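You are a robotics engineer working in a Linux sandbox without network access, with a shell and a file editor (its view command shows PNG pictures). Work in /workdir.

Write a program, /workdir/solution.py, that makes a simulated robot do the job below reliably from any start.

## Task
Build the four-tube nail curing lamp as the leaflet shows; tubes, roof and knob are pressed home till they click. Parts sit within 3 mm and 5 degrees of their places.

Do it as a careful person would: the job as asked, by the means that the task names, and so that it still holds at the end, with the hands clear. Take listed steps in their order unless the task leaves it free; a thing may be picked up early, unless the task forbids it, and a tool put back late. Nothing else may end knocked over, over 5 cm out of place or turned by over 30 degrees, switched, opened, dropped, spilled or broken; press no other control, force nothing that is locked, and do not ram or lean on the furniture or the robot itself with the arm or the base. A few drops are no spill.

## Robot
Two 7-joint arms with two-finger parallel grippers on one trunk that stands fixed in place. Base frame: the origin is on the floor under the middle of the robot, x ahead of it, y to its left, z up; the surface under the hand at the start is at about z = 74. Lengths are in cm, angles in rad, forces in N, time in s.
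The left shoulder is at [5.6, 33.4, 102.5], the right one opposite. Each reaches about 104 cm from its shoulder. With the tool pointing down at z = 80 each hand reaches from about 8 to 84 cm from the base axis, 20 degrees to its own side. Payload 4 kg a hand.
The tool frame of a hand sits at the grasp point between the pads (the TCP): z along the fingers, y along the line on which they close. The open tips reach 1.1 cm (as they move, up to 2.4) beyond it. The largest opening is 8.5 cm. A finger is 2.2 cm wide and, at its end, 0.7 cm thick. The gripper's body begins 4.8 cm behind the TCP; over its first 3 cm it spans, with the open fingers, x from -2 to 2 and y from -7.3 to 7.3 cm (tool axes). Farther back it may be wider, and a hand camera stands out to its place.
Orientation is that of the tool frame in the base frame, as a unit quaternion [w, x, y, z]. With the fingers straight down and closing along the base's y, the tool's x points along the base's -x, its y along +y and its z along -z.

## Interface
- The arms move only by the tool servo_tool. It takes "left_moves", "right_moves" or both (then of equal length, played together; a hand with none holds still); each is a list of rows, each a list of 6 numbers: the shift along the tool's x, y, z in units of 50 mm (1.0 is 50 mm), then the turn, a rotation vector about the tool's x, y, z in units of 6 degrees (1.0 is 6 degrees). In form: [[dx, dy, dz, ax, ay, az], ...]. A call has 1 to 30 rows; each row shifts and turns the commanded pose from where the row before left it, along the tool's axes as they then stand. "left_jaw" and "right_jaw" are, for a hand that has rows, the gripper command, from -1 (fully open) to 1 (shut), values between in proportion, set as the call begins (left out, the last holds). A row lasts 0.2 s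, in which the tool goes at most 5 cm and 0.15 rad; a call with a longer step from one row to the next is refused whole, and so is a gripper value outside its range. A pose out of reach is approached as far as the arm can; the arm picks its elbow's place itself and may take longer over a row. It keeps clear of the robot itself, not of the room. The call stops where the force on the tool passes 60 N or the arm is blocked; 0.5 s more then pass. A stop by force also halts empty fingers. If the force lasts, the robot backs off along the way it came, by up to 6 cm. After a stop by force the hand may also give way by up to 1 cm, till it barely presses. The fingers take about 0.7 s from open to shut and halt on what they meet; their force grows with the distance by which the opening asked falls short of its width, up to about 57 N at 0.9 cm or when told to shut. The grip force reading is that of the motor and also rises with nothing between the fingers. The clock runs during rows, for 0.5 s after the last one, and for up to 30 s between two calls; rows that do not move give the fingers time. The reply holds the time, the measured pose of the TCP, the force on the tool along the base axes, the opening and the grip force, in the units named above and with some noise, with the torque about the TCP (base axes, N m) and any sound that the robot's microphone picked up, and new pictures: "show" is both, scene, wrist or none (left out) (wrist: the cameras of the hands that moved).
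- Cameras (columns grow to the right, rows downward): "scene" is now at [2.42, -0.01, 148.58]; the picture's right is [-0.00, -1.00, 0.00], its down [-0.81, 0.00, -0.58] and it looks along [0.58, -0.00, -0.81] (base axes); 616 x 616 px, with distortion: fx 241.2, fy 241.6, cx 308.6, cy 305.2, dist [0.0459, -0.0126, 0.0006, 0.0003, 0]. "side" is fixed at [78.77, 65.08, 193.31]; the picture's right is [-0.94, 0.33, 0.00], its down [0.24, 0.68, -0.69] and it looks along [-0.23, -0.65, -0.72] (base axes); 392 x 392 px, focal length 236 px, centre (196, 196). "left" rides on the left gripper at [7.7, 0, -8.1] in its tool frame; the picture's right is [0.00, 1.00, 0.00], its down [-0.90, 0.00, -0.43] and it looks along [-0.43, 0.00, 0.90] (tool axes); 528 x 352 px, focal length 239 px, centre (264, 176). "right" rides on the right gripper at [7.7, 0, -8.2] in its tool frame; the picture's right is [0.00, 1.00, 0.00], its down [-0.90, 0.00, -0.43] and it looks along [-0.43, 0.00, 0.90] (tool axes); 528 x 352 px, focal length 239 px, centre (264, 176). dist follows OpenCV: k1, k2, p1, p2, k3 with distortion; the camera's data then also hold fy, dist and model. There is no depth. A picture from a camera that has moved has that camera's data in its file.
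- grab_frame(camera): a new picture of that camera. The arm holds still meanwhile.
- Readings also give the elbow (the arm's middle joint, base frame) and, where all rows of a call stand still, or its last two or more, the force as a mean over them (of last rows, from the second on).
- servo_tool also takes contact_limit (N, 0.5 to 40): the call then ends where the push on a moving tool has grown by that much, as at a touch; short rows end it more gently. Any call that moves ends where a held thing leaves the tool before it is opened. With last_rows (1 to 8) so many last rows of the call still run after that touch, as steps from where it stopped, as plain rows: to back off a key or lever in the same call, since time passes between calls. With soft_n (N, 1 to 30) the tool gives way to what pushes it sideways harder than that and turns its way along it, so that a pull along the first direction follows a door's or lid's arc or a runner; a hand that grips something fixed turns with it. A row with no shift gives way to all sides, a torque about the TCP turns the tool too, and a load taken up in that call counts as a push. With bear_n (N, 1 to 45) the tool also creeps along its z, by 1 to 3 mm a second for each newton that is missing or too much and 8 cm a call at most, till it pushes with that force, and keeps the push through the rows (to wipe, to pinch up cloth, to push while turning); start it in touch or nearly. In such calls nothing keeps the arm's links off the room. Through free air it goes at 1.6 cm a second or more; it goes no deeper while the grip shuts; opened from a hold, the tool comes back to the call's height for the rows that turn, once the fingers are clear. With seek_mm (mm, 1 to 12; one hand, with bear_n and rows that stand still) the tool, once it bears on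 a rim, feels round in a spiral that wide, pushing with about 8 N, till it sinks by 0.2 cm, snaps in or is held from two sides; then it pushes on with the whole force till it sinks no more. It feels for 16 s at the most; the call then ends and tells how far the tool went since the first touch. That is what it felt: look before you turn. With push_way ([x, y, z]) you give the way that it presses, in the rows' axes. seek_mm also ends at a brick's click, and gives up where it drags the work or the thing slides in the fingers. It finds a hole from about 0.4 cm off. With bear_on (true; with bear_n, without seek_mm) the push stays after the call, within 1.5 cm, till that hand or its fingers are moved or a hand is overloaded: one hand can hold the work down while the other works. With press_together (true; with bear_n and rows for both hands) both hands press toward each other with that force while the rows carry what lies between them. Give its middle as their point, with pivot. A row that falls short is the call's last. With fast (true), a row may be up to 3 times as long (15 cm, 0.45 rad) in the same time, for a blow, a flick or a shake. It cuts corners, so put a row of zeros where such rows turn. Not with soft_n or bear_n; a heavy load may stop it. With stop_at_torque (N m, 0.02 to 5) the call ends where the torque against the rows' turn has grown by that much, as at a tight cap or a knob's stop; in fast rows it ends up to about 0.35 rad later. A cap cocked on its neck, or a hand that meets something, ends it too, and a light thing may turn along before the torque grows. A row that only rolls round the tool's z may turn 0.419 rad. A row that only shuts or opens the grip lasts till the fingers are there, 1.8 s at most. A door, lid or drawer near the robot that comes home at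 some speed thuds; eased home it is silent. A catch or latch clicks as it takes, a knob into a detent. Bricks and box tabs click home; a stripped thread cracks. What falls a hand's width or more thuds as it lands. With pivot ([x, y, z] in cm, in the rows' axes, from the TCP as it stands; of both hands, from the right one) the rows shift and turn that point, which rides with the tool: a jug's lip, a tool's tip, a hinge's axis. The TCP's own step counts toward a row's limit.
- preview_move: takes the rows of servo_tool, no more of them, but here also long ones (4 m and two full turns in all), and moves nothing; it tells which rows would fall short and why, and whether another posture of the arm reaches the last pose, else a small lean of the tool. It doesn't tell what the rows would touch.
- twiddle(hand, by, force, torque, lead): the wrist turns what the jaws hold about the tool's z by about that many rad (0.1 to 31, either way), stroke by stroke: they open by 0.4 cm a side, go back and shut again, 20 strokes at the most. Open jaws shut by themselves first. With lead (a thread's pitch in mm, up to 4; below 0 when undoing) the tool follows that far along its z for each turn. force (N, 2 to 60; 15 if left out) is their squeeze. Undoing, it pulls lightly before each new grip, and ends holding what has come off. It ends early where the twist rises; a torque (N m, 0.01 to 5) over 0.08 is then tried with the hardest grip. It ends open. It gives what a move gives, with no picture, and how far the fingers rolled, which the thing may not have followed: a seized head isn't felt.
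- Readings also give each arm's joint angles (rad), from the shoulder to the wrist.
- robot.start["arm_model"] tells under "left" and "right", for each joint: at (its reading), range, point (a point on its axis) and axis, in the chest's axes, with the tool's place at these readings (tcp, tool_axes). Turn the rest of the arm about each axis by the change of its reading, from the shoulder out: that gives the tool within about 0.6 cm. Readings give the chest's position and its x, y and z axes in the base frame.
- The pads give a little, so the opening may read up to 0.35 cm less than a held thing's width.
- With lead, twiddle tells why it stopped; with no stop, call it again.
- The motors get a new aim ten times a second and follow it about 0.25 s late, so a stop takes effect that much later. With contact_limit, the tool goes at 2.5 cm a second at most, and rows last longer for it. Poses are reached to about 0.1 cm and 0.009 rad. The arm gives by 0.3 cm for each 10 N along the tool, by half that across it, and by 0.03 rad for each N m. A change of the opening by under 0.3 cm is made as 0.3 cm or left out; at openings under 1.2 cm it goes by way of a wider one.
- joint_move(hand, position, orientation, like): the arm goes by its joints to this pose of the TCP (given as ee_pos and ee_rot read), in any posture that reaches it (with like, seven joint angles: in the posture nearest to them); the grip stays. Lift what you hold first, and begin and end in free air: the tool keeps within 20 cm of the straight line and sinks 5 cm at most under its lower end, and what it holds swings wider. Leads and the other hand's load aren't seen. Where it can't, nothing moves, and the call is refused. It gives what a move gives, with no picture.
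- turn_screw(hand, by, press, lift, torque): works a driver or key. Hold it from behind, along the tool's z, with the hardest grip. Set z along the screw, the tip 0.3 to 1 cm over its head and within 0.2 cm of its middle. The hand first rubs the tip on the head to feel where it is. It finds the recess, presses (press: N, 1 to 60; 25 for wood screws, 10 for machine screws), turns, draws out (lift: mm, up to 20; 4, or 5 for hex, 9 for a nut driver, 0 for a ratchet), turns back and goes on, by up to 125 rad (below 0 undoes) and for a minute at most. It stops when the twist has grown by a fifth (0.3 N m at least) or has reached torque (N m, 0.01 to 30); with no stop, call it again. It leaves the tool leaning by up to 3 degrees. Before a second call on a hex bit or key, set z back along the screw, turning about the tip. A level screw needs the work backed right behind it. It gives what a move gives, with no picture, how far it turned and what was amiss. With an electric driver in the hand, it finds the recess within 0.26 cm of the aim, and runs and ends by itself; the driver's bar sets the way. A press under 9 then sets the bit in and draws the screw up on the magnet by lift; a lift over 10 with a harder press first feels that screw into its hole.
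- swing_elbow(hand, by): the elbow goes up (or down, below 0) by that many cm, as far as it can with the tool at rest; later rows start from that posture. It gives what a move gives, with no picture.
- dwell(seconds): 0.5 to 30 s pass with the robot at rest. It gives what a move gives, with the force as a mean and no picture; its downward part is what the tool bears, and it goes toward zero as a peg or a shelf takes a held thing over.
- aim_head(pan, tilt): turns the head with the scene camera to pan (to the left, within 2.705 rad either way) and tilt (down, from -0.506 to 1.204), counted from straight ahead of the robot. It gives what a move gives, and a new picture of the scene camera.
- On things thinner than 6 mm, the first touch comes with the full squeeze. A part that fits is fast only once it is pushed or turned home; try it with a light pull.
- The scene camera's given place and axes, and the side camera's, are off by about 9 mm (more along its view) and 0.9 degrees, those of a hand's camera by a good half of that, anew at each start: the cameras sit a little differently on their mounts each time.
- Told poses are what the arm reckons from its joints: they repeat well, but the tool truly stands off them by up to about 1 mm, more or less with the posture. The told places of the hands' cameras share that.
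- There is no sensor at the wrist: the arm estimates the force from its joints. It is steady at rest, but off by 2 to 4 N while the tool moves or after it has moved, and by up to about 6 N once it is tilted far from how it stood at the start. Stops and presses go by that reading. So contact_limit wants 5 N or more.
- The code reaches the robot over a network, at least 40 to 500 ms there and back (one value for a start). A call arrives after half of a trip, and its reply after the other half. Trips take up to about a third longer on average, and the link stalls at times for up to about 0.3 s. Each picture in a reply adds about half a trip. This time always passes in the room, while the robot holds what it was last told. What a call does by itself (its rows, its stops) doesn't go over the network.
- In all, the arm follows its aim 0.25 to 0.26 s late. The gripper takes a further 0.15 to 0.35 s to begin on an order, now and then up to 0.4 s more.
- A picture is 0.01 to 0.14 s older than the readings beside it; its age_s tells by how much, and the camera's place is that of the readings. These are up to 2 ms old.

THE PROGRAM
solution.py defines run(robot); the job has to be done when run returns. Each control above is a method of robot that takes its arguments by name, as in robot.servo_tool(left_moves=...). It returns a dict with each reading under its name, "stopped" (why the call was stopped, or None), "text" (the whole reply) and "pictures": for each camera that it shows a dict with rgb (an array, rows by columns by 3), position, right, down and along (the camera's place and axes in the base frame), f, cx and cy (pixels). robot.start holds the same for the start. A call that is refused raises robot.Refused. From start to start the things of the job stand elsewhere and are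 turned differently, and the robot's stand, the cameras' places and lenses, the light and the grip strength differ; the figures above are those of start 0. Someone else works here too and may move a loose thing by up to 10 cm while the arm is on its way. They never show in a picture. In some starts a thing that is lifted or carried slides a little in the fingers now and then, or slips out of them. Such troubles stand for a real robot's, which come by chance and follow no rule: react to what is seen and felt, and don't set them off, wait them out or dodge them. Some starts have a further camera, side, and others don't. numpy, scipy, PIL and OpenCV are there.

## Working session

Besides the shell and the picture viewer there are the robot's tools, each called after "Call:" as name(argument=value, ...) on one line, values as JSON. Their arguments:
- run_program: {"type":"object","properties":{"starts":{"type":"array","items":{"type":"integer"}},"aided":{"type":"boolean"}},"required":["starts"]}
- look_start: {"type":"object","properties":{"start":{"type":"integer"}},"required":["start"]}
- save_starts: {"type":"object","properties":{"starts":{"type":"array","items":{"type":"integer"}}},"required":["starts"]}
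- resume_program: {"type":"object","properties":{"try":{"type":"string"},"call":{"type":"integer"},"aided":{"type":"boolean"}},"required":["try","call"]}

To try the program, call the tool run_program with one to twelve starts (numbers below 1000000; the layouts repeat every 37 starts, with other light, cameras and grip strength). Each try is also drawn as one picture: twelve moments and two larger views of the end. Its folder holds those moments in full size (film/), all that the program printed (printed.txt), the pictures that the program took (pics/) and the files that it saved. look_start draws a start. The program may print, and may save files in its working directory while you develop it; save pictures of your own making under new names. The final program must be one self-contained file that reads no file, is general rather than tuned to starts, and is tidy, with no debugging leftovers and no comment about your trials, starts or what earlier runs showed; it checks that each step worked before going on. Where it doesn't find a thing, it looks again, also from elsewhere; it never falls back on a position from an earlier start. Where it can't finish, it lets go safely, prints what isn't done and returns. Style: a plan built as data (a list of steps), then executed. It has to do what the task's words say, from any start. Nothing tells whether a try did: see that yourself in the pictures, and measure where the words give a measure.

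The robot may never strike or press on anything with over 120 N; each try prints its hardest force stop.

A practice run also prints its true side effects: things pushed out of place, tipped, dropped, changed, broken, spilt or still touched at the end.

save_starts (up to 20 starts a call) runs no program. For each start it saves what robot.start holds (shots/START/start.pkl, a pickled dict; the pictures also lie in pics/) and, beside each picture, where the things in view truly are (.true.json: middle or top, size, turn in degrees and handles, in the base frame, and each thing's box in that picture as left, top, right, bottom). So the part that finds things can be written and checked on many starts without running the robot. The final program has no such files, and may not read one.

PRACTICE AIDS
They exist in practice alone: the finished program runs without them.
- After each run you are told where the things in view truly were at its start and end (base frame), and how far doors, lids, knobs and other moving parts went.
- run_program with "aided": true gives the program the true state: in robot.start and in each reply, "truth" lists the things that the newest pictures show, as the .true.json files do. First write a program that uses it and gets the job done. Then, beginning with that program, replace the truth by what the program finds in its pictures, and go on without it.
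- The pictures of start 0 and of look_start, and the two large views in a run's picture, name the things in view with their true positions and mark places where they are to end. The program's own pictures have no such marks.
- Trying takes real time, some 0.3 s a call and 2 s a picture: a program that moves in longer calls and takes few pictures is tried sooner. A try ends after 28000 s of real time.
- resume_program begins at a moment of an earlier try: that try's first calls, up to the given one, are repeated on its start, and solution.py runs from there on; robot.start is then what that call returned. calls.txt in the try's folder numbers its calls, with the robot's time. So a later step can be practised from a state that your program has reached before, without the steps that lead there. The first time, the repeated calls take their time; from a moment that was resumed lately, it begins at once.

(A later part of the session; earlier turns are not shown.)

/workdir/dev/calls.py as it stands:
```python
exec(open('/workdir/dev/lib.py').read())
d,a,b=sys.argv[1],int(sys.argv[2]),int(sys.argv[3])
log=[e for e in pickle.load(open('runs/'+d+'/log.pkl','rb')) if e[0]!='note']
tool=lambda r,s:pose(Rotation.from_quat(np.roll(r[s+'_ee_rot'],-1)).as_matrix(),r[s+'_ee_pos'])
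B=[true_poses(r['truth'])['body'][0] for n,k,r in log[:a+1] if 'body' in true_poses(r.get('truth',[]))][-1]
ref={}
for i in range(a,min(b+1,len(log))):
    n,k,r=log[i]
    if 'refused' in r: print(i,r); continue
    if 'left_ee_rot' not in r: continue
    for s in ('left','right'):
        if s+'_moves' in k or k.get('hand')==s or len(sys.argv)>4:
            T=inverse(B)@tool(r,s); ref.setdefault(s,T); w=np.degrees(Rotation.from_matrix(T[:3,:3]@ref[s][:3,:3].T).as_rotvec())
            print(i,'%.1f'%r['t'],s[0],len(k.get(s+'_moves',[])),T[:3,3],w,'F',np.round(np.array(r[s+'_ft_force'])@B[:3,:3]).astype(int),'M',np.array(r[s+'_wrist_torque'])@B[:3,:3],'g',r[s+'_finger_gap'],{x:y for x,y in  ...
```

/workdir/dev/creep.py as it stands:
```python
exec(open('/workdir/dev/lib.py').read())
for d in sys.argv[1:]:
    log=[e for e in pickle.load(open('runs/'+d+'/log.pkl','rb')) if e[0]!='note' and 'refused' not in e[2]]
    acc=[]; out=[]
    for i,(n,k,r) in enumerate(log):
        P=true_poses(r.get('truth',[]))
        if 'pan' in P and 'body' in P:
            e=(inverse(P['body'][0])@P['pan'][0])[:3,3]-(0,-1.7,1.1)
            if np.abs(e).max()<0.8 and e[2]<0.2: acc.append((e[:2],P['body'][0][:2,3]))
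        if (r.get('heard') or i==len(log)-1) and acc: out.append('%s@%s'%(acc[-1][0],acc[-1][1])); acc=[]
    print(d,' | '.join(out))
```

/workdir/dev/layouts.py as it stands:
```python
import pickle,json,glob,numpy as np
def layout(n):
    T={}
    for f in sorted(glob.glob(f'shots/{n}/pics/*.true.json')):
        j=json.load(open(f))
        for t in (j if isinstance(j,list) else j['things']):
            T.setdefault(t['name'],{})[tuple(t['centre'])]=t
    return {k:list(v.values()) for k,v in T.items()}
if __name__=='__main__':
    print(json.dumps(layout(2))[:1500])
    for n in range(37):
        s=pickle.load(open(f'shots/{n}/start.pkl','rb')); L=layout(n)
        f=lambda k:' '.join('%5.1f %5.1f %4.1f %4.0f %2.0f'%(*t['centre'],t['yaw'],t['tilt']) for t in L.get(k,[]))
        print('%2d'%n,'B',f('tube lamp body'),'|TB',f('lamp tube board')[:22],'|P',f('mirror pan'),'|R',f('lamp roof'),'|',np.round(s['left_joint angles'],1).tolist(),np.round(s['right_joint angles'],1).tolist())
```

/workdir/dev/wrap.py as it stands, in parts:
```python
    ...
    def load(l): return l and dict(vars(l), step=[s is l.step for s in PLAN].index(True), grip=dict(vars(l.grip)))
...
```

```bash
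cd /workdir && cat src/42_shapes.py src/44_fit.py
```

```text
# ---------------------------------------------------------------- outlines of the things
# An edge runs from a to b between two faces. Its cue names what sets the inner side apart.

ANY, DARK, PINK, PURPLE, GOLD = range(5)


def edge(a, b, normal, other, cue, radius=0.0, outward=None):
    outward = np.add(normal, other) if outward is None else outward
    return [(np.array(a, float), np.array(b, float), normal, other, outward, cue, radius)]


def block(low, high, cue, radius=0.0, without=()):
    """Edges of a box, apart from those of the faces named in `without`, such as "-z"."""
    edges, bounds = [], np.array([low, high], float)
    for along in range(3):
        i, j = (along + 1) % 3, (along + 2) % 3
        for si, sj in itertools.product((0, 1), repeat=2):
            if {"-+"[si] + "xyz"[i], "-+"[sj] + "xyz"[j]} & set(without):
                continue
            ends = bounds + np.eye(3)[along] * [[radius], [-radius]]
            ends[:, i], ends[:, j] = bounds[si, i], bounds[sj, j]
            edges += edge(*ends, np.eye(3)[i] * (2 * si - 1), np.eye(3)[j] * (2 * sj - 1), cue, radius)
    return edges


def patch(centre, half_a, half_b, cue):
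    """Edges of a flat mark that faces towards half_a x half_b."""
    centre, half_a, half_b = np.array([centre, half_a, half_b], float)
    normal = unit(np.cross(half_a, half_b))
    return [e for out, along in ((half_a, half_b), (-half_a, half_b), (half_b, half_a), (-half_b, half_a))
            for e in edge(centre + out - along, centre + out + along, normal, normal, cue, outward=out)]


def rod(a, b, radius, cue):
    """The two contours of a cylinder."""
    none = np.zeros(3)
    return edge(a, b, none, none, cue, radius) + edge(b, a, none, none, cue, radius)


def rim(z, radius, facing, cue):
    angles = np.linspace(0, 2 * np.pi, 25)
    ring = np.c_[np.cos(angles), np.sin(angles), np.zeros(25)]
    return [e for a, b in zip(ring, ring[1:])
            for e in edge(radius * a + z * UP, radius * b + z * UP, facing * UP, unit(a + b), cue)]


class Shape:
    """Points along a thing's edges, and the boxes with which it hides what lies behind it."""

    def __init__(self, rows, boxes=()):
        self.rows, self.boxes = np.array(rows), np.array(boxes, float).reshape(-1, 2, 3)
        self.point, self.tangent, self.normal, self.other, self.outward = np.split(self.rows[:, :15], 5, axis=1)
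        self.cue, self.radius = self.rows[:, 15].astype(int), self.rows[:, 16]

    def joined(self, other, at, with_edges):
        rows = other.rows + np.r_[at, np.zeros(14)]
        return Shape(np.r_[self.rows, rows] if with_edges else self.rows, np.r_[self.boxes, other.boxes + at])


def dotted(edges, spacing):
    rows = []
    for a, b, normal, other, outward, cue, radius in edges:
        count = max(1, int(np.linalg.norm(b - a) / spacing))
        for share in (np.arange(count) + 0.5) / count:
            rows.append([*(a + share * (b - a)), *unit(b - a), *normal, *other, *outward, cue, radius])
    return rows


def both_sides(low, high):
    return [(low, high), ((-high[0], *low[1:]), (-low[0], *high[1:]))]


def body_shape():
    plate = ((-12.2, -10.5, 0), (12.2, 10.5, 0.9))
    housing = ((-12.2, HOUSING_FACE, FLOOR), (12.2, HOUSING_BACK, HOUSING_TOP))
    tracks = both_sides((10.65, -10.25, FLOOR), (11.77, HOUSING_FACE, 2.3))
    edges = block(*plate, ANY, without=["-z"]) + block(*housing, ANY, 0.3, ["-z"])
    for track in tracks:
        edges += block(*track, ANY, without=["-z", "+y"])
    for x in (-11.2, 11.2):
        edges += patch((x, -2.6, 2.3), (0.235, 0, 0), (0, 7.3, 0), DARK)
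    for x, z in SOCKETS:
        edges += patch((x, HOUSING_FACE, z), (1.35, 0, 0), (0, 0, 0.45), DARK)
    edges += rod((*SHAFT, HOUSING_TOP), (*SHAFT, HOUSING_TOP + 1), 0.3, DARK)
    return Shape(dotted(edges, 0.6), [plate, housing] + tracks)


def pan_shape():
    plate, lip = ((-9.52, -6.3, 0), (9.52, 6.72, 0.22)), ((-9.45, -6.71, 0), (9.45, -6.31, 1.55))
    return Shape(dotted(block(*plate, ANY, without=["-z", "-y"]) + block(*lip, PINK), 0.5), [plate, lip])


def tube_shape():
    base, post = ((-1.55, 3.85, -0.9), (1.55, 6.53, 0.9)), ((-0.57, 6.53, -0.36), (0.57, 7.75, 0.36))
    glass = ((-1.1, -7.6, -0.4), (1.1, 3.85, 0.4))
    edges = block(*base, PURPLE, 0.08) + block(*post, PURPLE, without=["-y"])
    for x in (-0.71, 0.71):
        edges += rod((x, -7.2, 0), (x, 3.7, 0), 0.59, ANY)
    return Shape(dotted(edges, 0.35), [base, post, glass])


def wall_shape():
    sheet = ((-0.19, -7.21, 0), (0.19, 7.21, 7.66))
    edges = block(*sheet, PINK, without=["-z"])
    for x in (-0.22, 0.22):
        face = (np.sign(x), 0, 0)
        edges += edge((x, -6.59, 7), (x, 6.59, 7), face, face, PINK, outward=-UP)
        for y in (-6.59, 6.59):
            edges += edge((x, y, 1.5), (x, y, 7), face, face, PINK, outward=(0, -y, 0))
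    return Shape(dotted(edges, 0.35), [sheet])


def roof_shape():
    sheet, handle = ((-11.89, -6.95, 0.9), (11.89, 6.95, 1.17)), ((-3.45, -0.68, 1.17), (3.45, 0.68, 2.72))
    edges = block(*sheet, PINK, without=["-z"]) + block(*handle, ANY, without=["-z"])
    return Shape(dotted(edges, 0.5), [sheet, handle])


def knob_shape():
    edges = rod((0, 0, 0.1), (0, 0, 1.5), 1.14, GOLD) + rim(1.57, 1.08, 1, GOLD) + rim(0.05, 1.1, -1, GOLD)
    return Shape(dotted(edges, 0.2))


# Outline of a fully open finger as the hand's camera sees it, in the tool frame.
FINGER_OUTLINE = [
    [(-1.1, 4.27, -2.6), (-1.1, 4.27, 0.4)], [(-0.9, 4.27, 1.08), (0.9, 4.27, 1.08)],
    [(1.1, 4.33, 0.76), (1.1, 4.9, 0.76)], [(1.1, 4.9, 0.65), (1.1, 4.9, 0.1)],
    [(0.7, 5.59, -1.5), (0.7, 5.6, -2.5)]]


def finger_shape():
    edges, eye = [], np.array([7.7, 0, -8.1])
    for side in (1, -1):
        for a, b in np.array(FINGER_OUTLINE) * (1, side, 1):
            edges += edge(a, b, eye - a, a - eye, DARK, outward=side * np.cross(eye - a, b - a))
    return Shape(dotted(edges, 0.14))


def finger_boxes(gap):
    half, tip = gap / 2, finger_reach(gap)
    boxes = [((-1.2, half - 0.02, tip - 3.8), (1.2, half + 0.8, tip)),
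             ((-1.2, half + 0.7, tip - 3.8), (1.2, half + 1.6, tip - 0.8)),
             ((-2.1, half + 0.1, -9), (2.1, half + 5, tip - 3.5)),
             ((-2.1, 0, -9), (2.1, half + 0.1, tip - 5.2))]
    return np.array(boxes + [((low[0], -high[1], low[2]), (high[0], -low[1], high[2])) for low, high in boxes])


def gripper_boxes(gap):
    return np.r_[finger_boxes(gap), [((-4.5, -4.5, -35), (4.5, 4.5, -8)), ((4, -3.5, -14), (10.3, 3.5, -7.5))]]


SHAPES = {"body": body_shape(), "pan": pan_shape(), "tube": tube_shape(), "wall": wall_shape(),
          "roof": roof_shape(), "knob": knob_shape(), "fingers": finger_shape()}


# ---------------------------------------------------------------- fitting outlines to pictures

class View:
    """A picture from a hand's camera, with the tool pose at which it was taken."""

    def __init__(self, hand, picture, tool, gap):
        self.hand, self.tool, self.gap = hand, tool, gap
        self.raw = picture["rgb"]
        self.screens = [(tool, finger_boxes(gap)), (hand.other.tool, gripper_boxes(hand.other.gap))]
        self.focal = picture["f"]
        self.centre = np.array([picture["cx"], picture["cy"]]) - 0.5

    @property
    def camera(self):
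        return self.tool @ self.hand.mount

    def pixels(self, seen):
        """Pixel positions of points given in the camera's frame."""
        return seen[..., :2] / np.maximum(seen[..., 2:], 0.5) * self.focal + self.centre

    def inside(self, pixels, margin=3):
        return np.all((pixels > margin) & (pixels < np.array(self.raw.shape[1::-1]) - 1 - margin), axis=-1)

    def colours(self, pixels):
        """White-balanced colours at a two-dimensional array of pixel positions."""
        found = cv2.remap(self.exact, pixels.astype(np.float32), None, cv2.INTER_LINEAR, borderMode=cv2.BORDER_REPLICATE)
        return found * self.hand.balance

    @cached_property
    def exact(self):
        return self.raw.astype(np.float32)

    @cached_property
    def classes(self):
        return colour_classes(self)

    def from_above(self, points):
        """The colour classes at a grid of points in the room."""
        seen = apply(inverse(self.camera), points)
        pixels = self.pixels(seen).astype(np.float32)
        return np.array([cv2.remap(layer, pixels, None, cv2.INTER_LINEAR) for layer in self.classes]) * (seen[..., 2] > 1)


def cue_levels(rgb):
    """For each cue, a level that is higher on the thing than round it."""
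    r, g, b = np.moveaxis(np.log(rgb + 12), -1, 0)
    return np.stack([0 * r, -g, np.minimum(r - g, 2 * (b - g) + 0.2), np.minimum(b - g, 4 * (r - g) + 0.2), r - b])


def hidden(eye, points, boxes):
    """Which points are screened from the eye by any of the boxes."""
    if not len(boxes):
        return np.zeros(len(points), bool)
    ray = points - eye
    ray[np.abs(ray) < 1e-9] = 1e-9
    a, b = (boxes[:, 0, None] + 0.02 - eye) / ray, (boxes[:, 1, None] - 0.02 - eye) / ray
    enter, leave = np.minimum(a, b).max(axis=-1), np.maximum(a, b).min(axis=-1)
    return ((enter < leave) & (leave > 0) & (enter < 1 - 0.12 / np.linalg.norm(ray, axis=-1))).any(axis=0)


def visible_outline(shape, T, view, screens):
    """The edge points that a view should show: position, tangent, outward way, cue, sample number."""
    eye = apply(inverse(T), view.camera[:3, 3])
    sight = unit(eye - shape.point)
    facing = np.stack([np.sum(shape.normal * sight, axis=1), np.sum(shape.other * sight, axis=1)])
    is_rod = ~shape.normal.any(axis=1)
    crease = (facing.min(axis=0) > 0.02) & np.any(shape.normal != shape.other, axis=1)
    across = unit(np.cross(shape.tangent, sight))
    across *= np.where(np.sum(across * shape.outward, axis=1) < 0, -1, 1)[:, None]
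    bulge = np.where(crease[:, None], unit(shape.outward), across)
    point = shape.point + shape.radius[:, None] * (bulge - shape.normal - shape.other)
    keep = np.flatnonzero(is_rod | (facing.max(axis=0) > 0.02))
    keep = keep[view.inside(view.pixels(apply(inverse(view.camera) @ T, point[keep])))]
    keep = keep[~hidden(eye, (shape.point + shape.radius[:, None] * across * is_rod[:, None])[keep], shape.boxes)]
    for frame, boxes in screens:
        keep = keep[~hidden(apply(inverse(frame) @ T, eye), apply(inverse(frame) @ T, point[keep]), boxes)]
    return point[keep], shape.tangent[keep], across[keep], np.where(crease, ANY, shape.cue)[keep], keep


def seek_edges(view, to_camera, outline, spread):
    """Look across each edge point for the edge: offsets in pixels, weights, and the offsets' derivatives."""
    point, tangent, across, cue, _ = outline
    seen = apply(to_camera, point)
    pixel = view.pixels(seen)
    along = unit(view.pixels(apply(to_camera, point + 0.05 * tangent)) - pixel)
    normal = along[:, ::-1] * (1, -1)
    normal *= np.sign(np.sum(normal * (view.pixels(apply(to_camera, point + 0.05 * across)) - pixel), axis=1))[:, None]
    steps = np.arange(-np.ceil(2.2 * spread) - 3, np.ceil(2.2 * spread) + 3.1)
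    line = pixel[:, None] + steps[:, None] * normal[:, None]
    profile = sum(view.colours(line + side * along[:, None]) for side in (-1.2, 0, 1.2)) / 3
    slope = np.linalg.norm(profile[:, 2:] - profile[:, :-2], axis=-1) / 3.5
    before, strength, after = slope[:, :-2], slope[:, 1:-1], slope[:, 2:]
    level = cue_levels(profile)[cue, np.arange(len(cue))]
    fits = (cue[:, None] == ANY) | (level[:, :-4] + level[:, 1:-3] - level[:, 3:-1] - level[:, 4:] > 0.04)
    peak = (strength >= before) & (strength > after) & (strength > 1.8) & fits
    offset = steps[2:-2] + 0.5 * (after - before) / np.maximum(2 * strength - before - after, 1e-3)
    weight = peak * strength / (strength + 6)
    pick = np.arange(len(cue)), np.argmax(weight * np.exp(-0.5 * (steps[2:-2] / spread) ** 2), axis=1)
    gradient = np.c_[normal, -np.sum(normal * seen[:, :2], axis=1) / seen[:, 2]] * view.focal / seen[:, 2:]
    by_camera = -np.c_[gradient, np.cross(seen, gradient)]
    gradient = gradient @ to_camera[:3, :3]
    return np.where(peak[pick], offset[pick], 99), weight[pick], np.c_[gradient, np.cross(point, gradient)], by_camera


def leeway(*values):
    """Standard deviations of a pose: three in cm, then three in degrees."""
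    return np.r_[values[:3], np.radians(values[3:])] + 1e-6


@dataclass
class Fit:
    pose: np.ndarray
    support: float  # share of the expected edge points that were found
    count: int


PIXEL_NOISE = 1.2  # generous, as the errors along one edge go together


def edge_equations(shape, T, view, screens, spread):
    """Weighted edge offsets of one view with their derivatives by the thing's and the camera's pose."""
    if shape is not SHAPES["fingers"]:
        screens = [*screens, *view.screens]
    outline = visible_outline(shape, T, view, screens)
    if not len(outline[0]):
        return np.zeros(0), np.zeros((0, 6)), np.zeros((0, 6)), np.zeros(0)
    offset, weight, by_thing, by_camera = seek_edges(view, inverse(view.camera) @ T, outline, spread)
    root = np.sqrt(weight / (1 + (offset / (0.6 * spread)) ** 2) ** 2) / PIXEL_NOISE
    found = np.minimum(2.5 * weight, 1) * np.exp(-0.5 * (offset / 0.9) ** 2)
    return offset * root, by_thing * root[:, None], by_camera * root[:, None], found


def narrowing(spread):
    return np.r_[np.geomspace(spread, 1.2, 7), 1.2, 1.2]


@dataclass
class Target:
    """A thing to be fitted. `sigma` ties it to the guess, along the axes of `pivot` (a frame that rides on it)."""
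    shape: Shape
    guess: np.ndarray
    sigma: np.ndarray
    screens: list = ()
    pivot: np.ndarray = field(default_factory=pose)


def carried_over(pivot):
    """The matrix that turns a small motion of a frame into one of the thing on which it rides."""
    R, t = pivot[:3, :3], pivot[:3, 3]
    return np.block([[R, np.cross(t, R.T).T], [np.zeros((3, 3)), R]])


def fit_together(targets, views, spread, adrift=None):
    """Refine poses until the things' edges lie on those in the pictures. The view `adrift` may shift a little."""
    guesses = [target.guess @ target.pivot for target in targets] + [(adrift or views[0]).camera]
    sigma = np.concatenate([target.sigma for target in targets] + [leeway(0.12, 0.12, 0.12, 0.2, 0.2, 0.2)])
    frames = guesses
    for spread in narrowing(spread):
        normal = np.diag(sigma ** -2)
        pull = -normal @ np.concatenate([difference(A, B) for A, B in zip(guesses, frames)])
        found = [[] for _ in targets]
        for (index, target), view in itertools.product(enumerate(targets), views):
            offset, by_thing, by_camera, hits = edge_equations(
                target.shape, frames[index] @ inverse(target.pivot), view, target.screens, spread)
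            J = np.zeros((len(offset), len(sigma)))
            J[:, 6 * index:6 * index + 6] = by_thing @ carried_over(target.pivot)
            J[:, -6:] = by_camera * (view is adrift)
            normal, pull = normal + J.T @ J, pull + J.T @ offset
            found[index].extend(hits)
        frames = [T @ nudge(step) for T, step in zip(frames, np.linalg.solve(normal, pull).reshape(-1, 6))]
        if adrift:
            adrift.tool = frames[-1] @ inverse(adrift.hand.mount)
    return [Fit(T @ inverse(target.pivot), sum(hits) / max(len(hits), 12), len(hits))
            for T, target, hits in zip(frames, targets, found)]


def fit(target, views, spread=5.0, starts=()):
    """Fit one thing; where its edges match poorly, start afresh from poses round the guess."""
    best, = fit_together([target], views, spread)
    for start in starts:
        if best.support > 0.82:
            break
        guess = target.guess @ target.pivot @ start @ inverse(target.pivot)
        other, = fit_together([replace(target, guess=guess)], views, spread)
        if other.support > best.support + 0.04:
            best = other
    return best


def around(*steps):
    return [shift(x * step, y * step, 0) for step in steps for x, y in ((1, 0), (-1, 0), (0, 1), (0, -1))]
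```

```bash
cd /workdir && python dev/calls.py 024_start25 294 304 | cut -c1-200; cat dev/v2.py; cat dev/lib.py; cat dev/truth.py
```

```text
294 641.8 r 1 [-24.51   3.45  25.28] [ 0.00  0.00  0.00] F [ 0  0 -2] M [-0.46 -0.18  0.11] g 8.51   
295 643.9 l 2 [-11.14  -0.58  10.89] [ 0.00  0.00  0.00] F [ 0  1  1] M [-0.01 -0.01 -0.06] g 0.41   
296 645.5 l 5 [-11.18  -0.56   9.98] [-0.11 -0.02 -0.11] F [-1  1  1] M [-0.02 -0.19  0.09] g 0.41   
297 647.6 l 7 [-11.17  -0.59   9.22] [-0.11  0.11 -0.02] F [-1 -1  3] M [ 0.07 -0.06  0.08] g 0.41 {'contact_limit': 6}  
298 648.5 l 1 [-11.16  -0.57   9.22] [-0.11  0.00 -0.00] F [-1  0  2] M [-0.07 -0.22  0.06] g 0.41   
299 650.0 l 2 [-11.16  -0.57   9.21] [-0.11  0.00 -0.00] F [-1  0  1] M [-0.08 -0.21  0.05] g 2.18   
300 651.4 l 3 [-11.20  -0.50  12.21] [-0.11 -0.02 -0.11] F [ 0  1  1] M [-0.03  0.09  0.11] g 2.18   
301 653.3 l 5 [-9.51  0.60 20.25] [-0.11  0.00 -0.00] F [-1  0  1] M [ 0.15 -0.26 -0.01] g 2.18   
302 655.0 l 1 [-9.54  0.59 20.19] [-0.11 -0.02 -0.11] F [-1  0  1] M [ 0.18 -0.15 -0.02] g 8.51   
303 655.8 l 1 [-9.54  0.59 20.19] [-0.11 -0.02 -0.11] F [-1  0  1] M [ 0.15 -0.14 -0.02] g 8.51   
304 656.8 r 1 [-24.50   3.45  25.28] [ 0.00  0.00  0.00] F [ 0  0 -2] M [-0.47 -0.16  0.08] g 8.51   
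exec(open('/workdir/dev/lib.py').read())
# v2.py run kind scale calls...   overlay of the TRUE poses
H,V,W=load_run('runs/'+sys.argv[1]); kinds=sys.argv[2].split(','); S=float(sys.argv[3]); ims=[]
for v in V:
    if str(v.call) in sys.argv[4:]:
        body=v.truth.get('body',W['body'])[0]
        items=[(k,T,[(body,SHAPES['body'].boxes)]*(k!='body')) for k in kinds for T in v.truth.get(k,[])]
        ims.append(draw(v,items,S))
print([(v.call,v.hand.name[0]) for v in V]); sheet(ims)
import sys,glob,pickle,json,time,os; sys.path.insert(0,'/workdir/dev')
exec(''.join(open(f).read() for f in sorted(glob.glob('/workdir/src/*.py'))+['/workdir/dev/truth.py']))
from layouts import layout
np.set_printoptions(precision=2,suppress=True,linewidth=170,sign=' ',floatmode='fixed')
def trace(*a): pass
def told_camera(p): return pose(Rotation.from_matrix(np.array([p['right'],p['down'],p['along']]).T).as_matrix(),p['position'])
class FakeHand:
    def __init__(s,name): s.name=name; s.balance=np.ones(3,np.float32); s.load=None
def draw(view,items,S=2,screens=(),spread=1.2,label=''):
    im=cv2.resize(view.raw[...,::-1].copy(),None,fx=S,fy=S,interpolation=cv2.INTER_CUBIC)
    for k,T,*sc in items:
        sh=SHAPES[k] if isinstance(k,str) else k
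        o=visible_outline(sh,T,view,list(sc[0] if sc else screens)+(view.screens if sh is not SHAPES['fingers'] else []))
        if not len(o[0]): continue
        off,w,_,_=seek_edges(view,inverse(view.camera)@T,o,spread)
        for p,d in zip(view.pixels(apply(inverse(view.camera)@T,o[0])),off):
            cv2.circle(im,tuple((((p+.5)*S-.5)*16).astype(int)),int(9*S),(0,200,0) if abs(d)<.6 else (0,200,255) if abs(d)<1.3 else (0,0,255),-1,cv2.LINE_AA,4)
    cv2.putText(im,'/'.join(getattr(view,'name','').replace('/pics','').split('/')[-2:])+' '+label,(3,14),0,.5,(255,0,0),1)
    return im
def sheet(ims,cols=2,out='/workdir/pics/m.png'):
    ims=list(ims)+[np.zeros_like(ims[0])]*(-len(ims)%cols)
    cv2.imwrite(out,np.concatenate([np.concatenate(ims[i:i+cols],1) for i in range(0,len(ims),cols)],0))
def load_run(d,cal=True):
    """hands, views (in order) and true poses of a recorded run"""
    log=pickle.load(open(d+'/log.pkl','rb')); st=log[0][2]; H={s:FakeHand(s) for s in('left','right')}; V=[]
    H['left'].other,H['right'].other=H['right'],H['left']
    tool=lambda r,s:pose(Rotation.from_quat(np.roll(r[s+'_ee_rot'],-1)).as_matrix(),r[s+'_ee_pos'])
    files={s:[f for f in sorted(glob.glob(f'{d}/pics/*_{s}.png')) if '/000_' not in f] for s in H}
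    for s in H: H[s].told_mount=H[s].mount=inverse(tool(st,s))@told_camera(st['pictures'][s])
    for i,(n,kw,r) in enumerate(log[1:],1):
        if n=='note' and kw[0]=='cal':
            for s in H: H[s].mount,H[s].balance=kw[1][s]
            cal=False
        for s,p in r.get('pictures',{}).items():
            if s not in files: continue
            if 'left_ee_rot' not in r: files[s].pop(0); continue
            for q in H: H[q].tool,H[q].gap=tool(r,q),r[q+'_finger_gap']
            f=files[s].pop(0); v=View(H[s],dict(p,rgb=cv2.imread(f)[...,::-1].copy()),tool(r,s),r[s+'_finger_gap']); v.name=f; v.call=i; v.things=r.get('truth',[]); v.truth=true_poses(v.things); V.append(v)
    n=int(d.split('start')[-1].strip('/').split('_')[0]); W=true_poses([t for v in layout(n%37).values() for t in v])
    if cal and len(V)>=8:
        for h in H.values():
            own=[v for v in V[:8] if v.hand is h]; calibrate_on_fingers(h,own[0]); balance_white(h,own[0]); calibrate_on_body(h,own[2:],W['body'][0])
    return H,V,W
def err(kind,T,W):
    best=None
    for U in W[kind]:
        for a in ({'wall':(0,180),'roof':(0,180)}.get(kind,(0,))):
            d=difference(U@turn('z',a),T); d[3:]=np.degrees(d[3:])
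            if kind=='knob': d[5]=0
            c=np.linalg.norm(d[:3])+abs(d[5])*.1
            if best is None or c<best[0]: best=(c,d)
    return best[1]
def near(W,kind,p): return min(W[kind],key=lambda T:np.linalg.norm(T[:3,3]-p))

def true_pose(t):
    """Development only: part frame from a truth entry (tilt ignored)."""
    n = t['name']; c = np.array(t['centre'], float); yaw = t.get('yaw', 0)
    if n == 'tube lamp body': return 'body', shift(c[0], c[1], t['foot_top_z'][0]) @ turn('z', yaw)
    if n == 'mirror pan': return 'pan', shift(*c) @ turn('z', yaw) @ shift(0, 0, -0.8)
    if n == 'plug-in lamp tube': return 'tube', shift(*c) @ turn('z', yaw)
    if n == 'mirror side wall': return 'wall', shift(c[0], c[1], sum(t['foot_top_z']) / 2 - 3.85) @ turn('z', yaw + 90)
    if n == 'lamp roof': return 'roof', shift(*c) @ turn('z', yaw) @ shift(0, 0, -1.4)
    if n == 'timer knob': return 'knob', shift(*c) @ turn('z', yaw) @ shift(0, 0, -0.8)
    return None, None
def true_poses(things):
    out = {}
    for t in things:
        k, T = true_pose(t)
        if k: out.setdefault(k, []).append(T)
    return out
```

```bash
cd /workdir && python dev/v2.py 024_start25 body,wall 1.3 294 303 304 335 | cut -c1-50; python - <<'E'
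import pickle
log=[e for e in pickle.load(open('/workdir/runs/024_start25/log.pkl','rb')) if e[0]!='note']
for i,(n,k,r) in enumerate(log):
    if i in (294,303,304,318,319,334,335,352,len(log)-1,len(log)-2,len(log)-3):
        for t in r.get('truth',[]):
            if 'wall' in t['name']: print(i,{a:b for a,b in t.items() if a not in('name','box')})
E
```

```text
[(2, 'r'), (4, 'r'), (6, 'l'), (8, 'l'), (11, 'l')
294 {'centre': [58.5, -23.8, 80.8], 'size': [14.5, 0.4, 7.7], 'yaw': -178.0, 'tilt': 0, 'foot_top_z': [76.9, 84.7]}
294 {'centre': [76.0, 21.0, 78.6], 'size': [14.5, 0.4, 7.7], 'yaw': -90.0, 'tilt': 0, 'foot_top_z': [74.8, 82.5]}
303 {'centre': [58.5, -24.1, 78.9], 'size': [14.5, 0.4, 7.7], 'yaw': -178.0, 'tilt': 6, 'foot_top_z': [75.1, 82.8]}
303 {'centre': [76.0, 21.0, 78.6], 'size': [14.5, 0.4, 7.7], 'yaw': -90.0, 'tilt': 0, 'foot_top_z': [74.8, 82.5]}
304 {'centre': [58.5, -24.1, 78.9], 'size': [14.5, 0.4, 7.7], 'yaw': -178.0, 'tilt': 6, 'foot_top_z': [75.1, 82.8]}
304 {'centre': [76.0, 21.0, 78.6], 'size': [14.5, 0.4, 7.7], 'yaw': -90.0, 'tilt': 0, 'foot_top_z': [74.8, 82.5]}
318 {'centre': [58.5, -24.1, 78.9], 'size': [14.5, 0.4, 7.7], 'yaw': -178.0, 'tilt': 6, 'foot_top_z': [75.1, 82.8]}
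318 {'centre': [57.7, -2.1, 89.9], 'size': [14.5, 0.4, 7.7], 'yaw': -178.0, 'tilt': 0, 'foot_top_z': [86.1, 93.8]}
319 {'centre': [58.5, -24.1, 78.9], 'size': [14.5, 0.4, 7.7], 'yaw': -178.0, 'tilt': 6, 'foot_top_z': [75.1, 82.8]}
319 {'centre': [57.7, -2.1, 89.9], 'size': [14.5, 0.4, 7.7], 'yaw': -178.0, 'tilt': 0, 'foot_top_z': [86.1, 93.8]}
334 {'centre': [58.5, -24.1, 78.9], 'size': [14.5, 0.4, 7.7], 'yaw': -178.0, 'tilt': 6, 'foot_top_z': [75.1, 82.8]}
334 {'centre': [57.6, -2.2, 78.9], 'size': [14.5, 0.4, 7.7], 'yaw': -178.0, 'tilt': 0, 'foot_top_z': [75.1, 82.8]}
335 {'centre': [58.5, -24.1, 78.9], 'size': [14.5, 0.4, 7.7], 'yaw': -178.0, 'tilt': 6, 'foot_top_z': [75.1, 82.8]}
335 {'centre': [57.6, -2.2, 78.9], 'size': [14.5, 0.4, 7.7], 'yaw': -178.0, 'tilt': 0, 'foot_top_z': [75.1, 82.8]}
352 {'centre': [58.5, -24.1, 78.9], 'size': [14.5, 0.4, 7.7], 'yaw': -178.0, 'tilt': 6, 'foot_top_z': [75.1, 82.8]}
352 {'centre': [57.6, -2.2, 78.9], 'size': [14.5, 0.4, 7.7], 'yaw': -178.0, 'tilt': 0, 'foot_top_z': [75.1, 82.8]}
414 {'centre': [58.7, -24.1, 78.9], 'size': [14.5, 0.4, 7.7], 'yaw': -178.0, 'tilt': 6, 'foot_top_z': [75.1, 82.8]}
414 {'centre': [57.4, -2.2, 78.9], 'size': [14.5, 0.4, 7.7], 'yaw': -178.0, 'tilt': 0, 'foot_top_z': [75.1, 82.8]}
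415 {'centre': [58.7, -24.1, 78.9], 'size': [14.5, 0.4, 7.7], 'yaw': -178.0, 'tilt': 6, 'foot_top_z': [75.1, 82.8]}
415 {'centre': [57.4, -2.2, 78.9], 'size': [14.5, 0.4, 7.7], 'yaw': -178.0, 'tilt': 0, 'foot_top_z': [75.1, 82.8]}
416 {'centre': [58.7, -24.1, 78.9], 'size': [14.5, 0.4, 7.7], 'yaw': -178.0, 'tilt': 6, 'foot_top_z': [75.1, 82.8]}
416 {'centre': [57.4, -2.2, 78.9], 'size': [14.5, 0.4, 7.7], 'yaw': -178.0, 'tilt': 0, 'foot_top_z': [75.1, 82.8]}
```

View /workdir/pics/m.png

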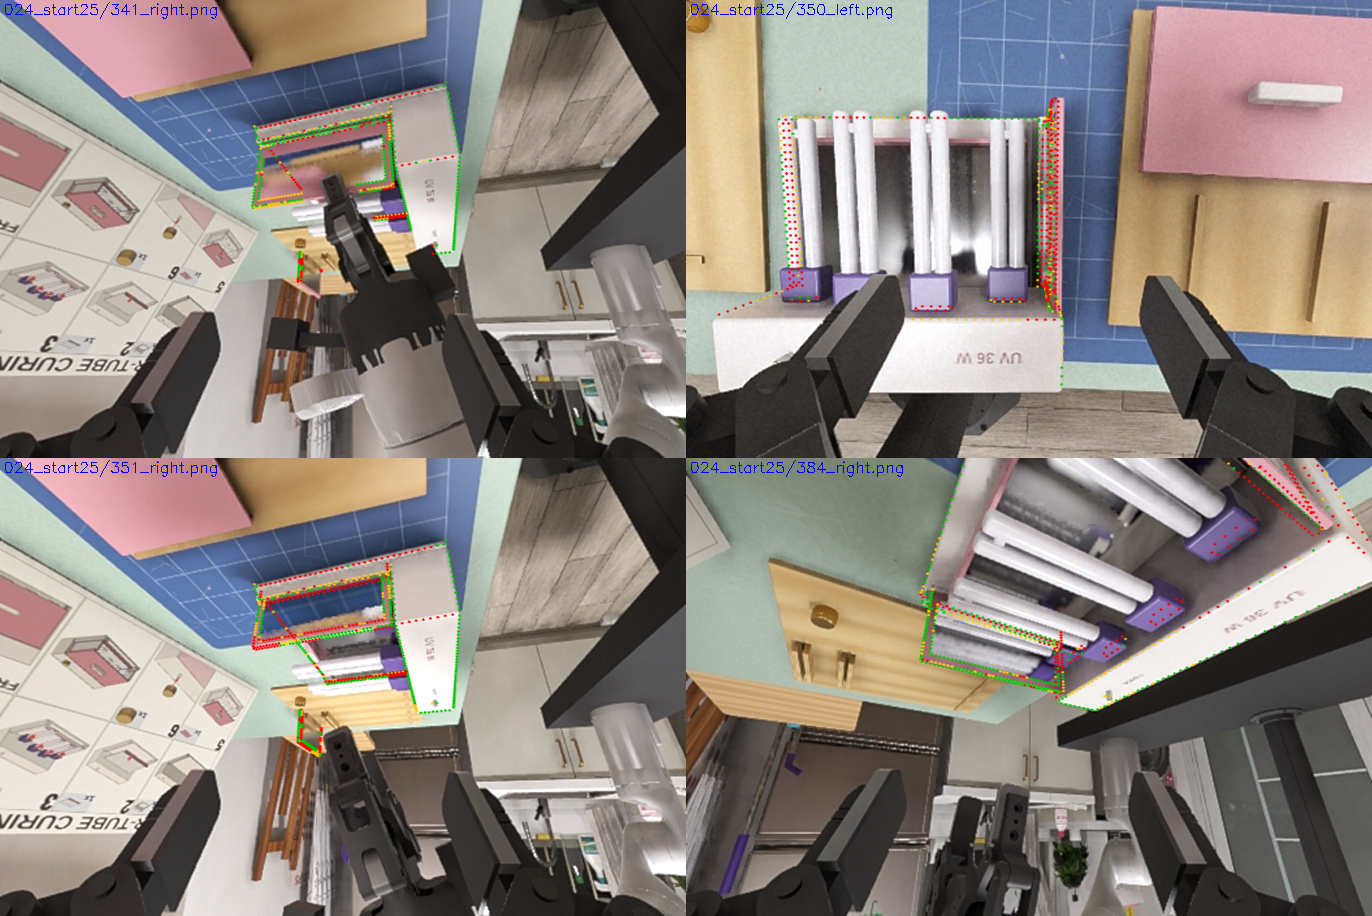

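```bash
cd /workdir && for s in 4 14 25; do python dev/creep.py 024_start$s | cut -c1-120 | awk 'NR%3==1' | head -14; grep "tucked" runs/024_start$s/out.txt; done
```

```text
024_start4 [-0.07 -0.10]@[ 55.10 -13.10] | [ 0.03  0.00]@[ 55.20 -13.10] | [ 0.03  0.00]@[ 55.30 -13.20] | [-0.04 -0.00]
 99 192.4 tucked left -0.02 [-1.00 -4.82  0.50] 
149 277.7 tucked left 0.01 [-0.77 -5.92  2.30] 
199 365.2 tucked left 0.03 [-2.27 -5.55  2.00] 
024_start14 [ 0.02 -0.01]@[49.50 -7.60] | [-0.08 -0.00]@[49.50 -7.70] | [-0.18  0.01]@[49.50 -7.60] | [-0.08 -0.00]@[49.
 99 215.2 tucked left -0.05 [ 2.51 -4.88  0.90] 
153 327.4 tucked right -0.03 [ 1.13 -3.64  1.30] 
207 446.4 tucked left -0.0 [-0.35 -5.59 -1.40] 
024_start25 [ 0.07 -0.10]@[ 56.30 -12.90] | [ 0.04 -0.00]@[ 56.10 -12.70] | [-0.13  0.00]@[ 55.60 -12.80] | [-0.06  0.00
 98 216.9 tucked right -0.01 [ 0.72 -7.31  1.10] 
149 320.6 tucked right 0.29 [ 1.59 -8.46  1.60] 
166 374.2 tucked right 0.2 [ 1.06 -5.85  1.10] 
183 413.9 tucked right 0.17 [ 3.17 -8.14  1.40] 
233 522.6 tucked right 0.01 [ 2.02 -4.88 -0.10] 
```

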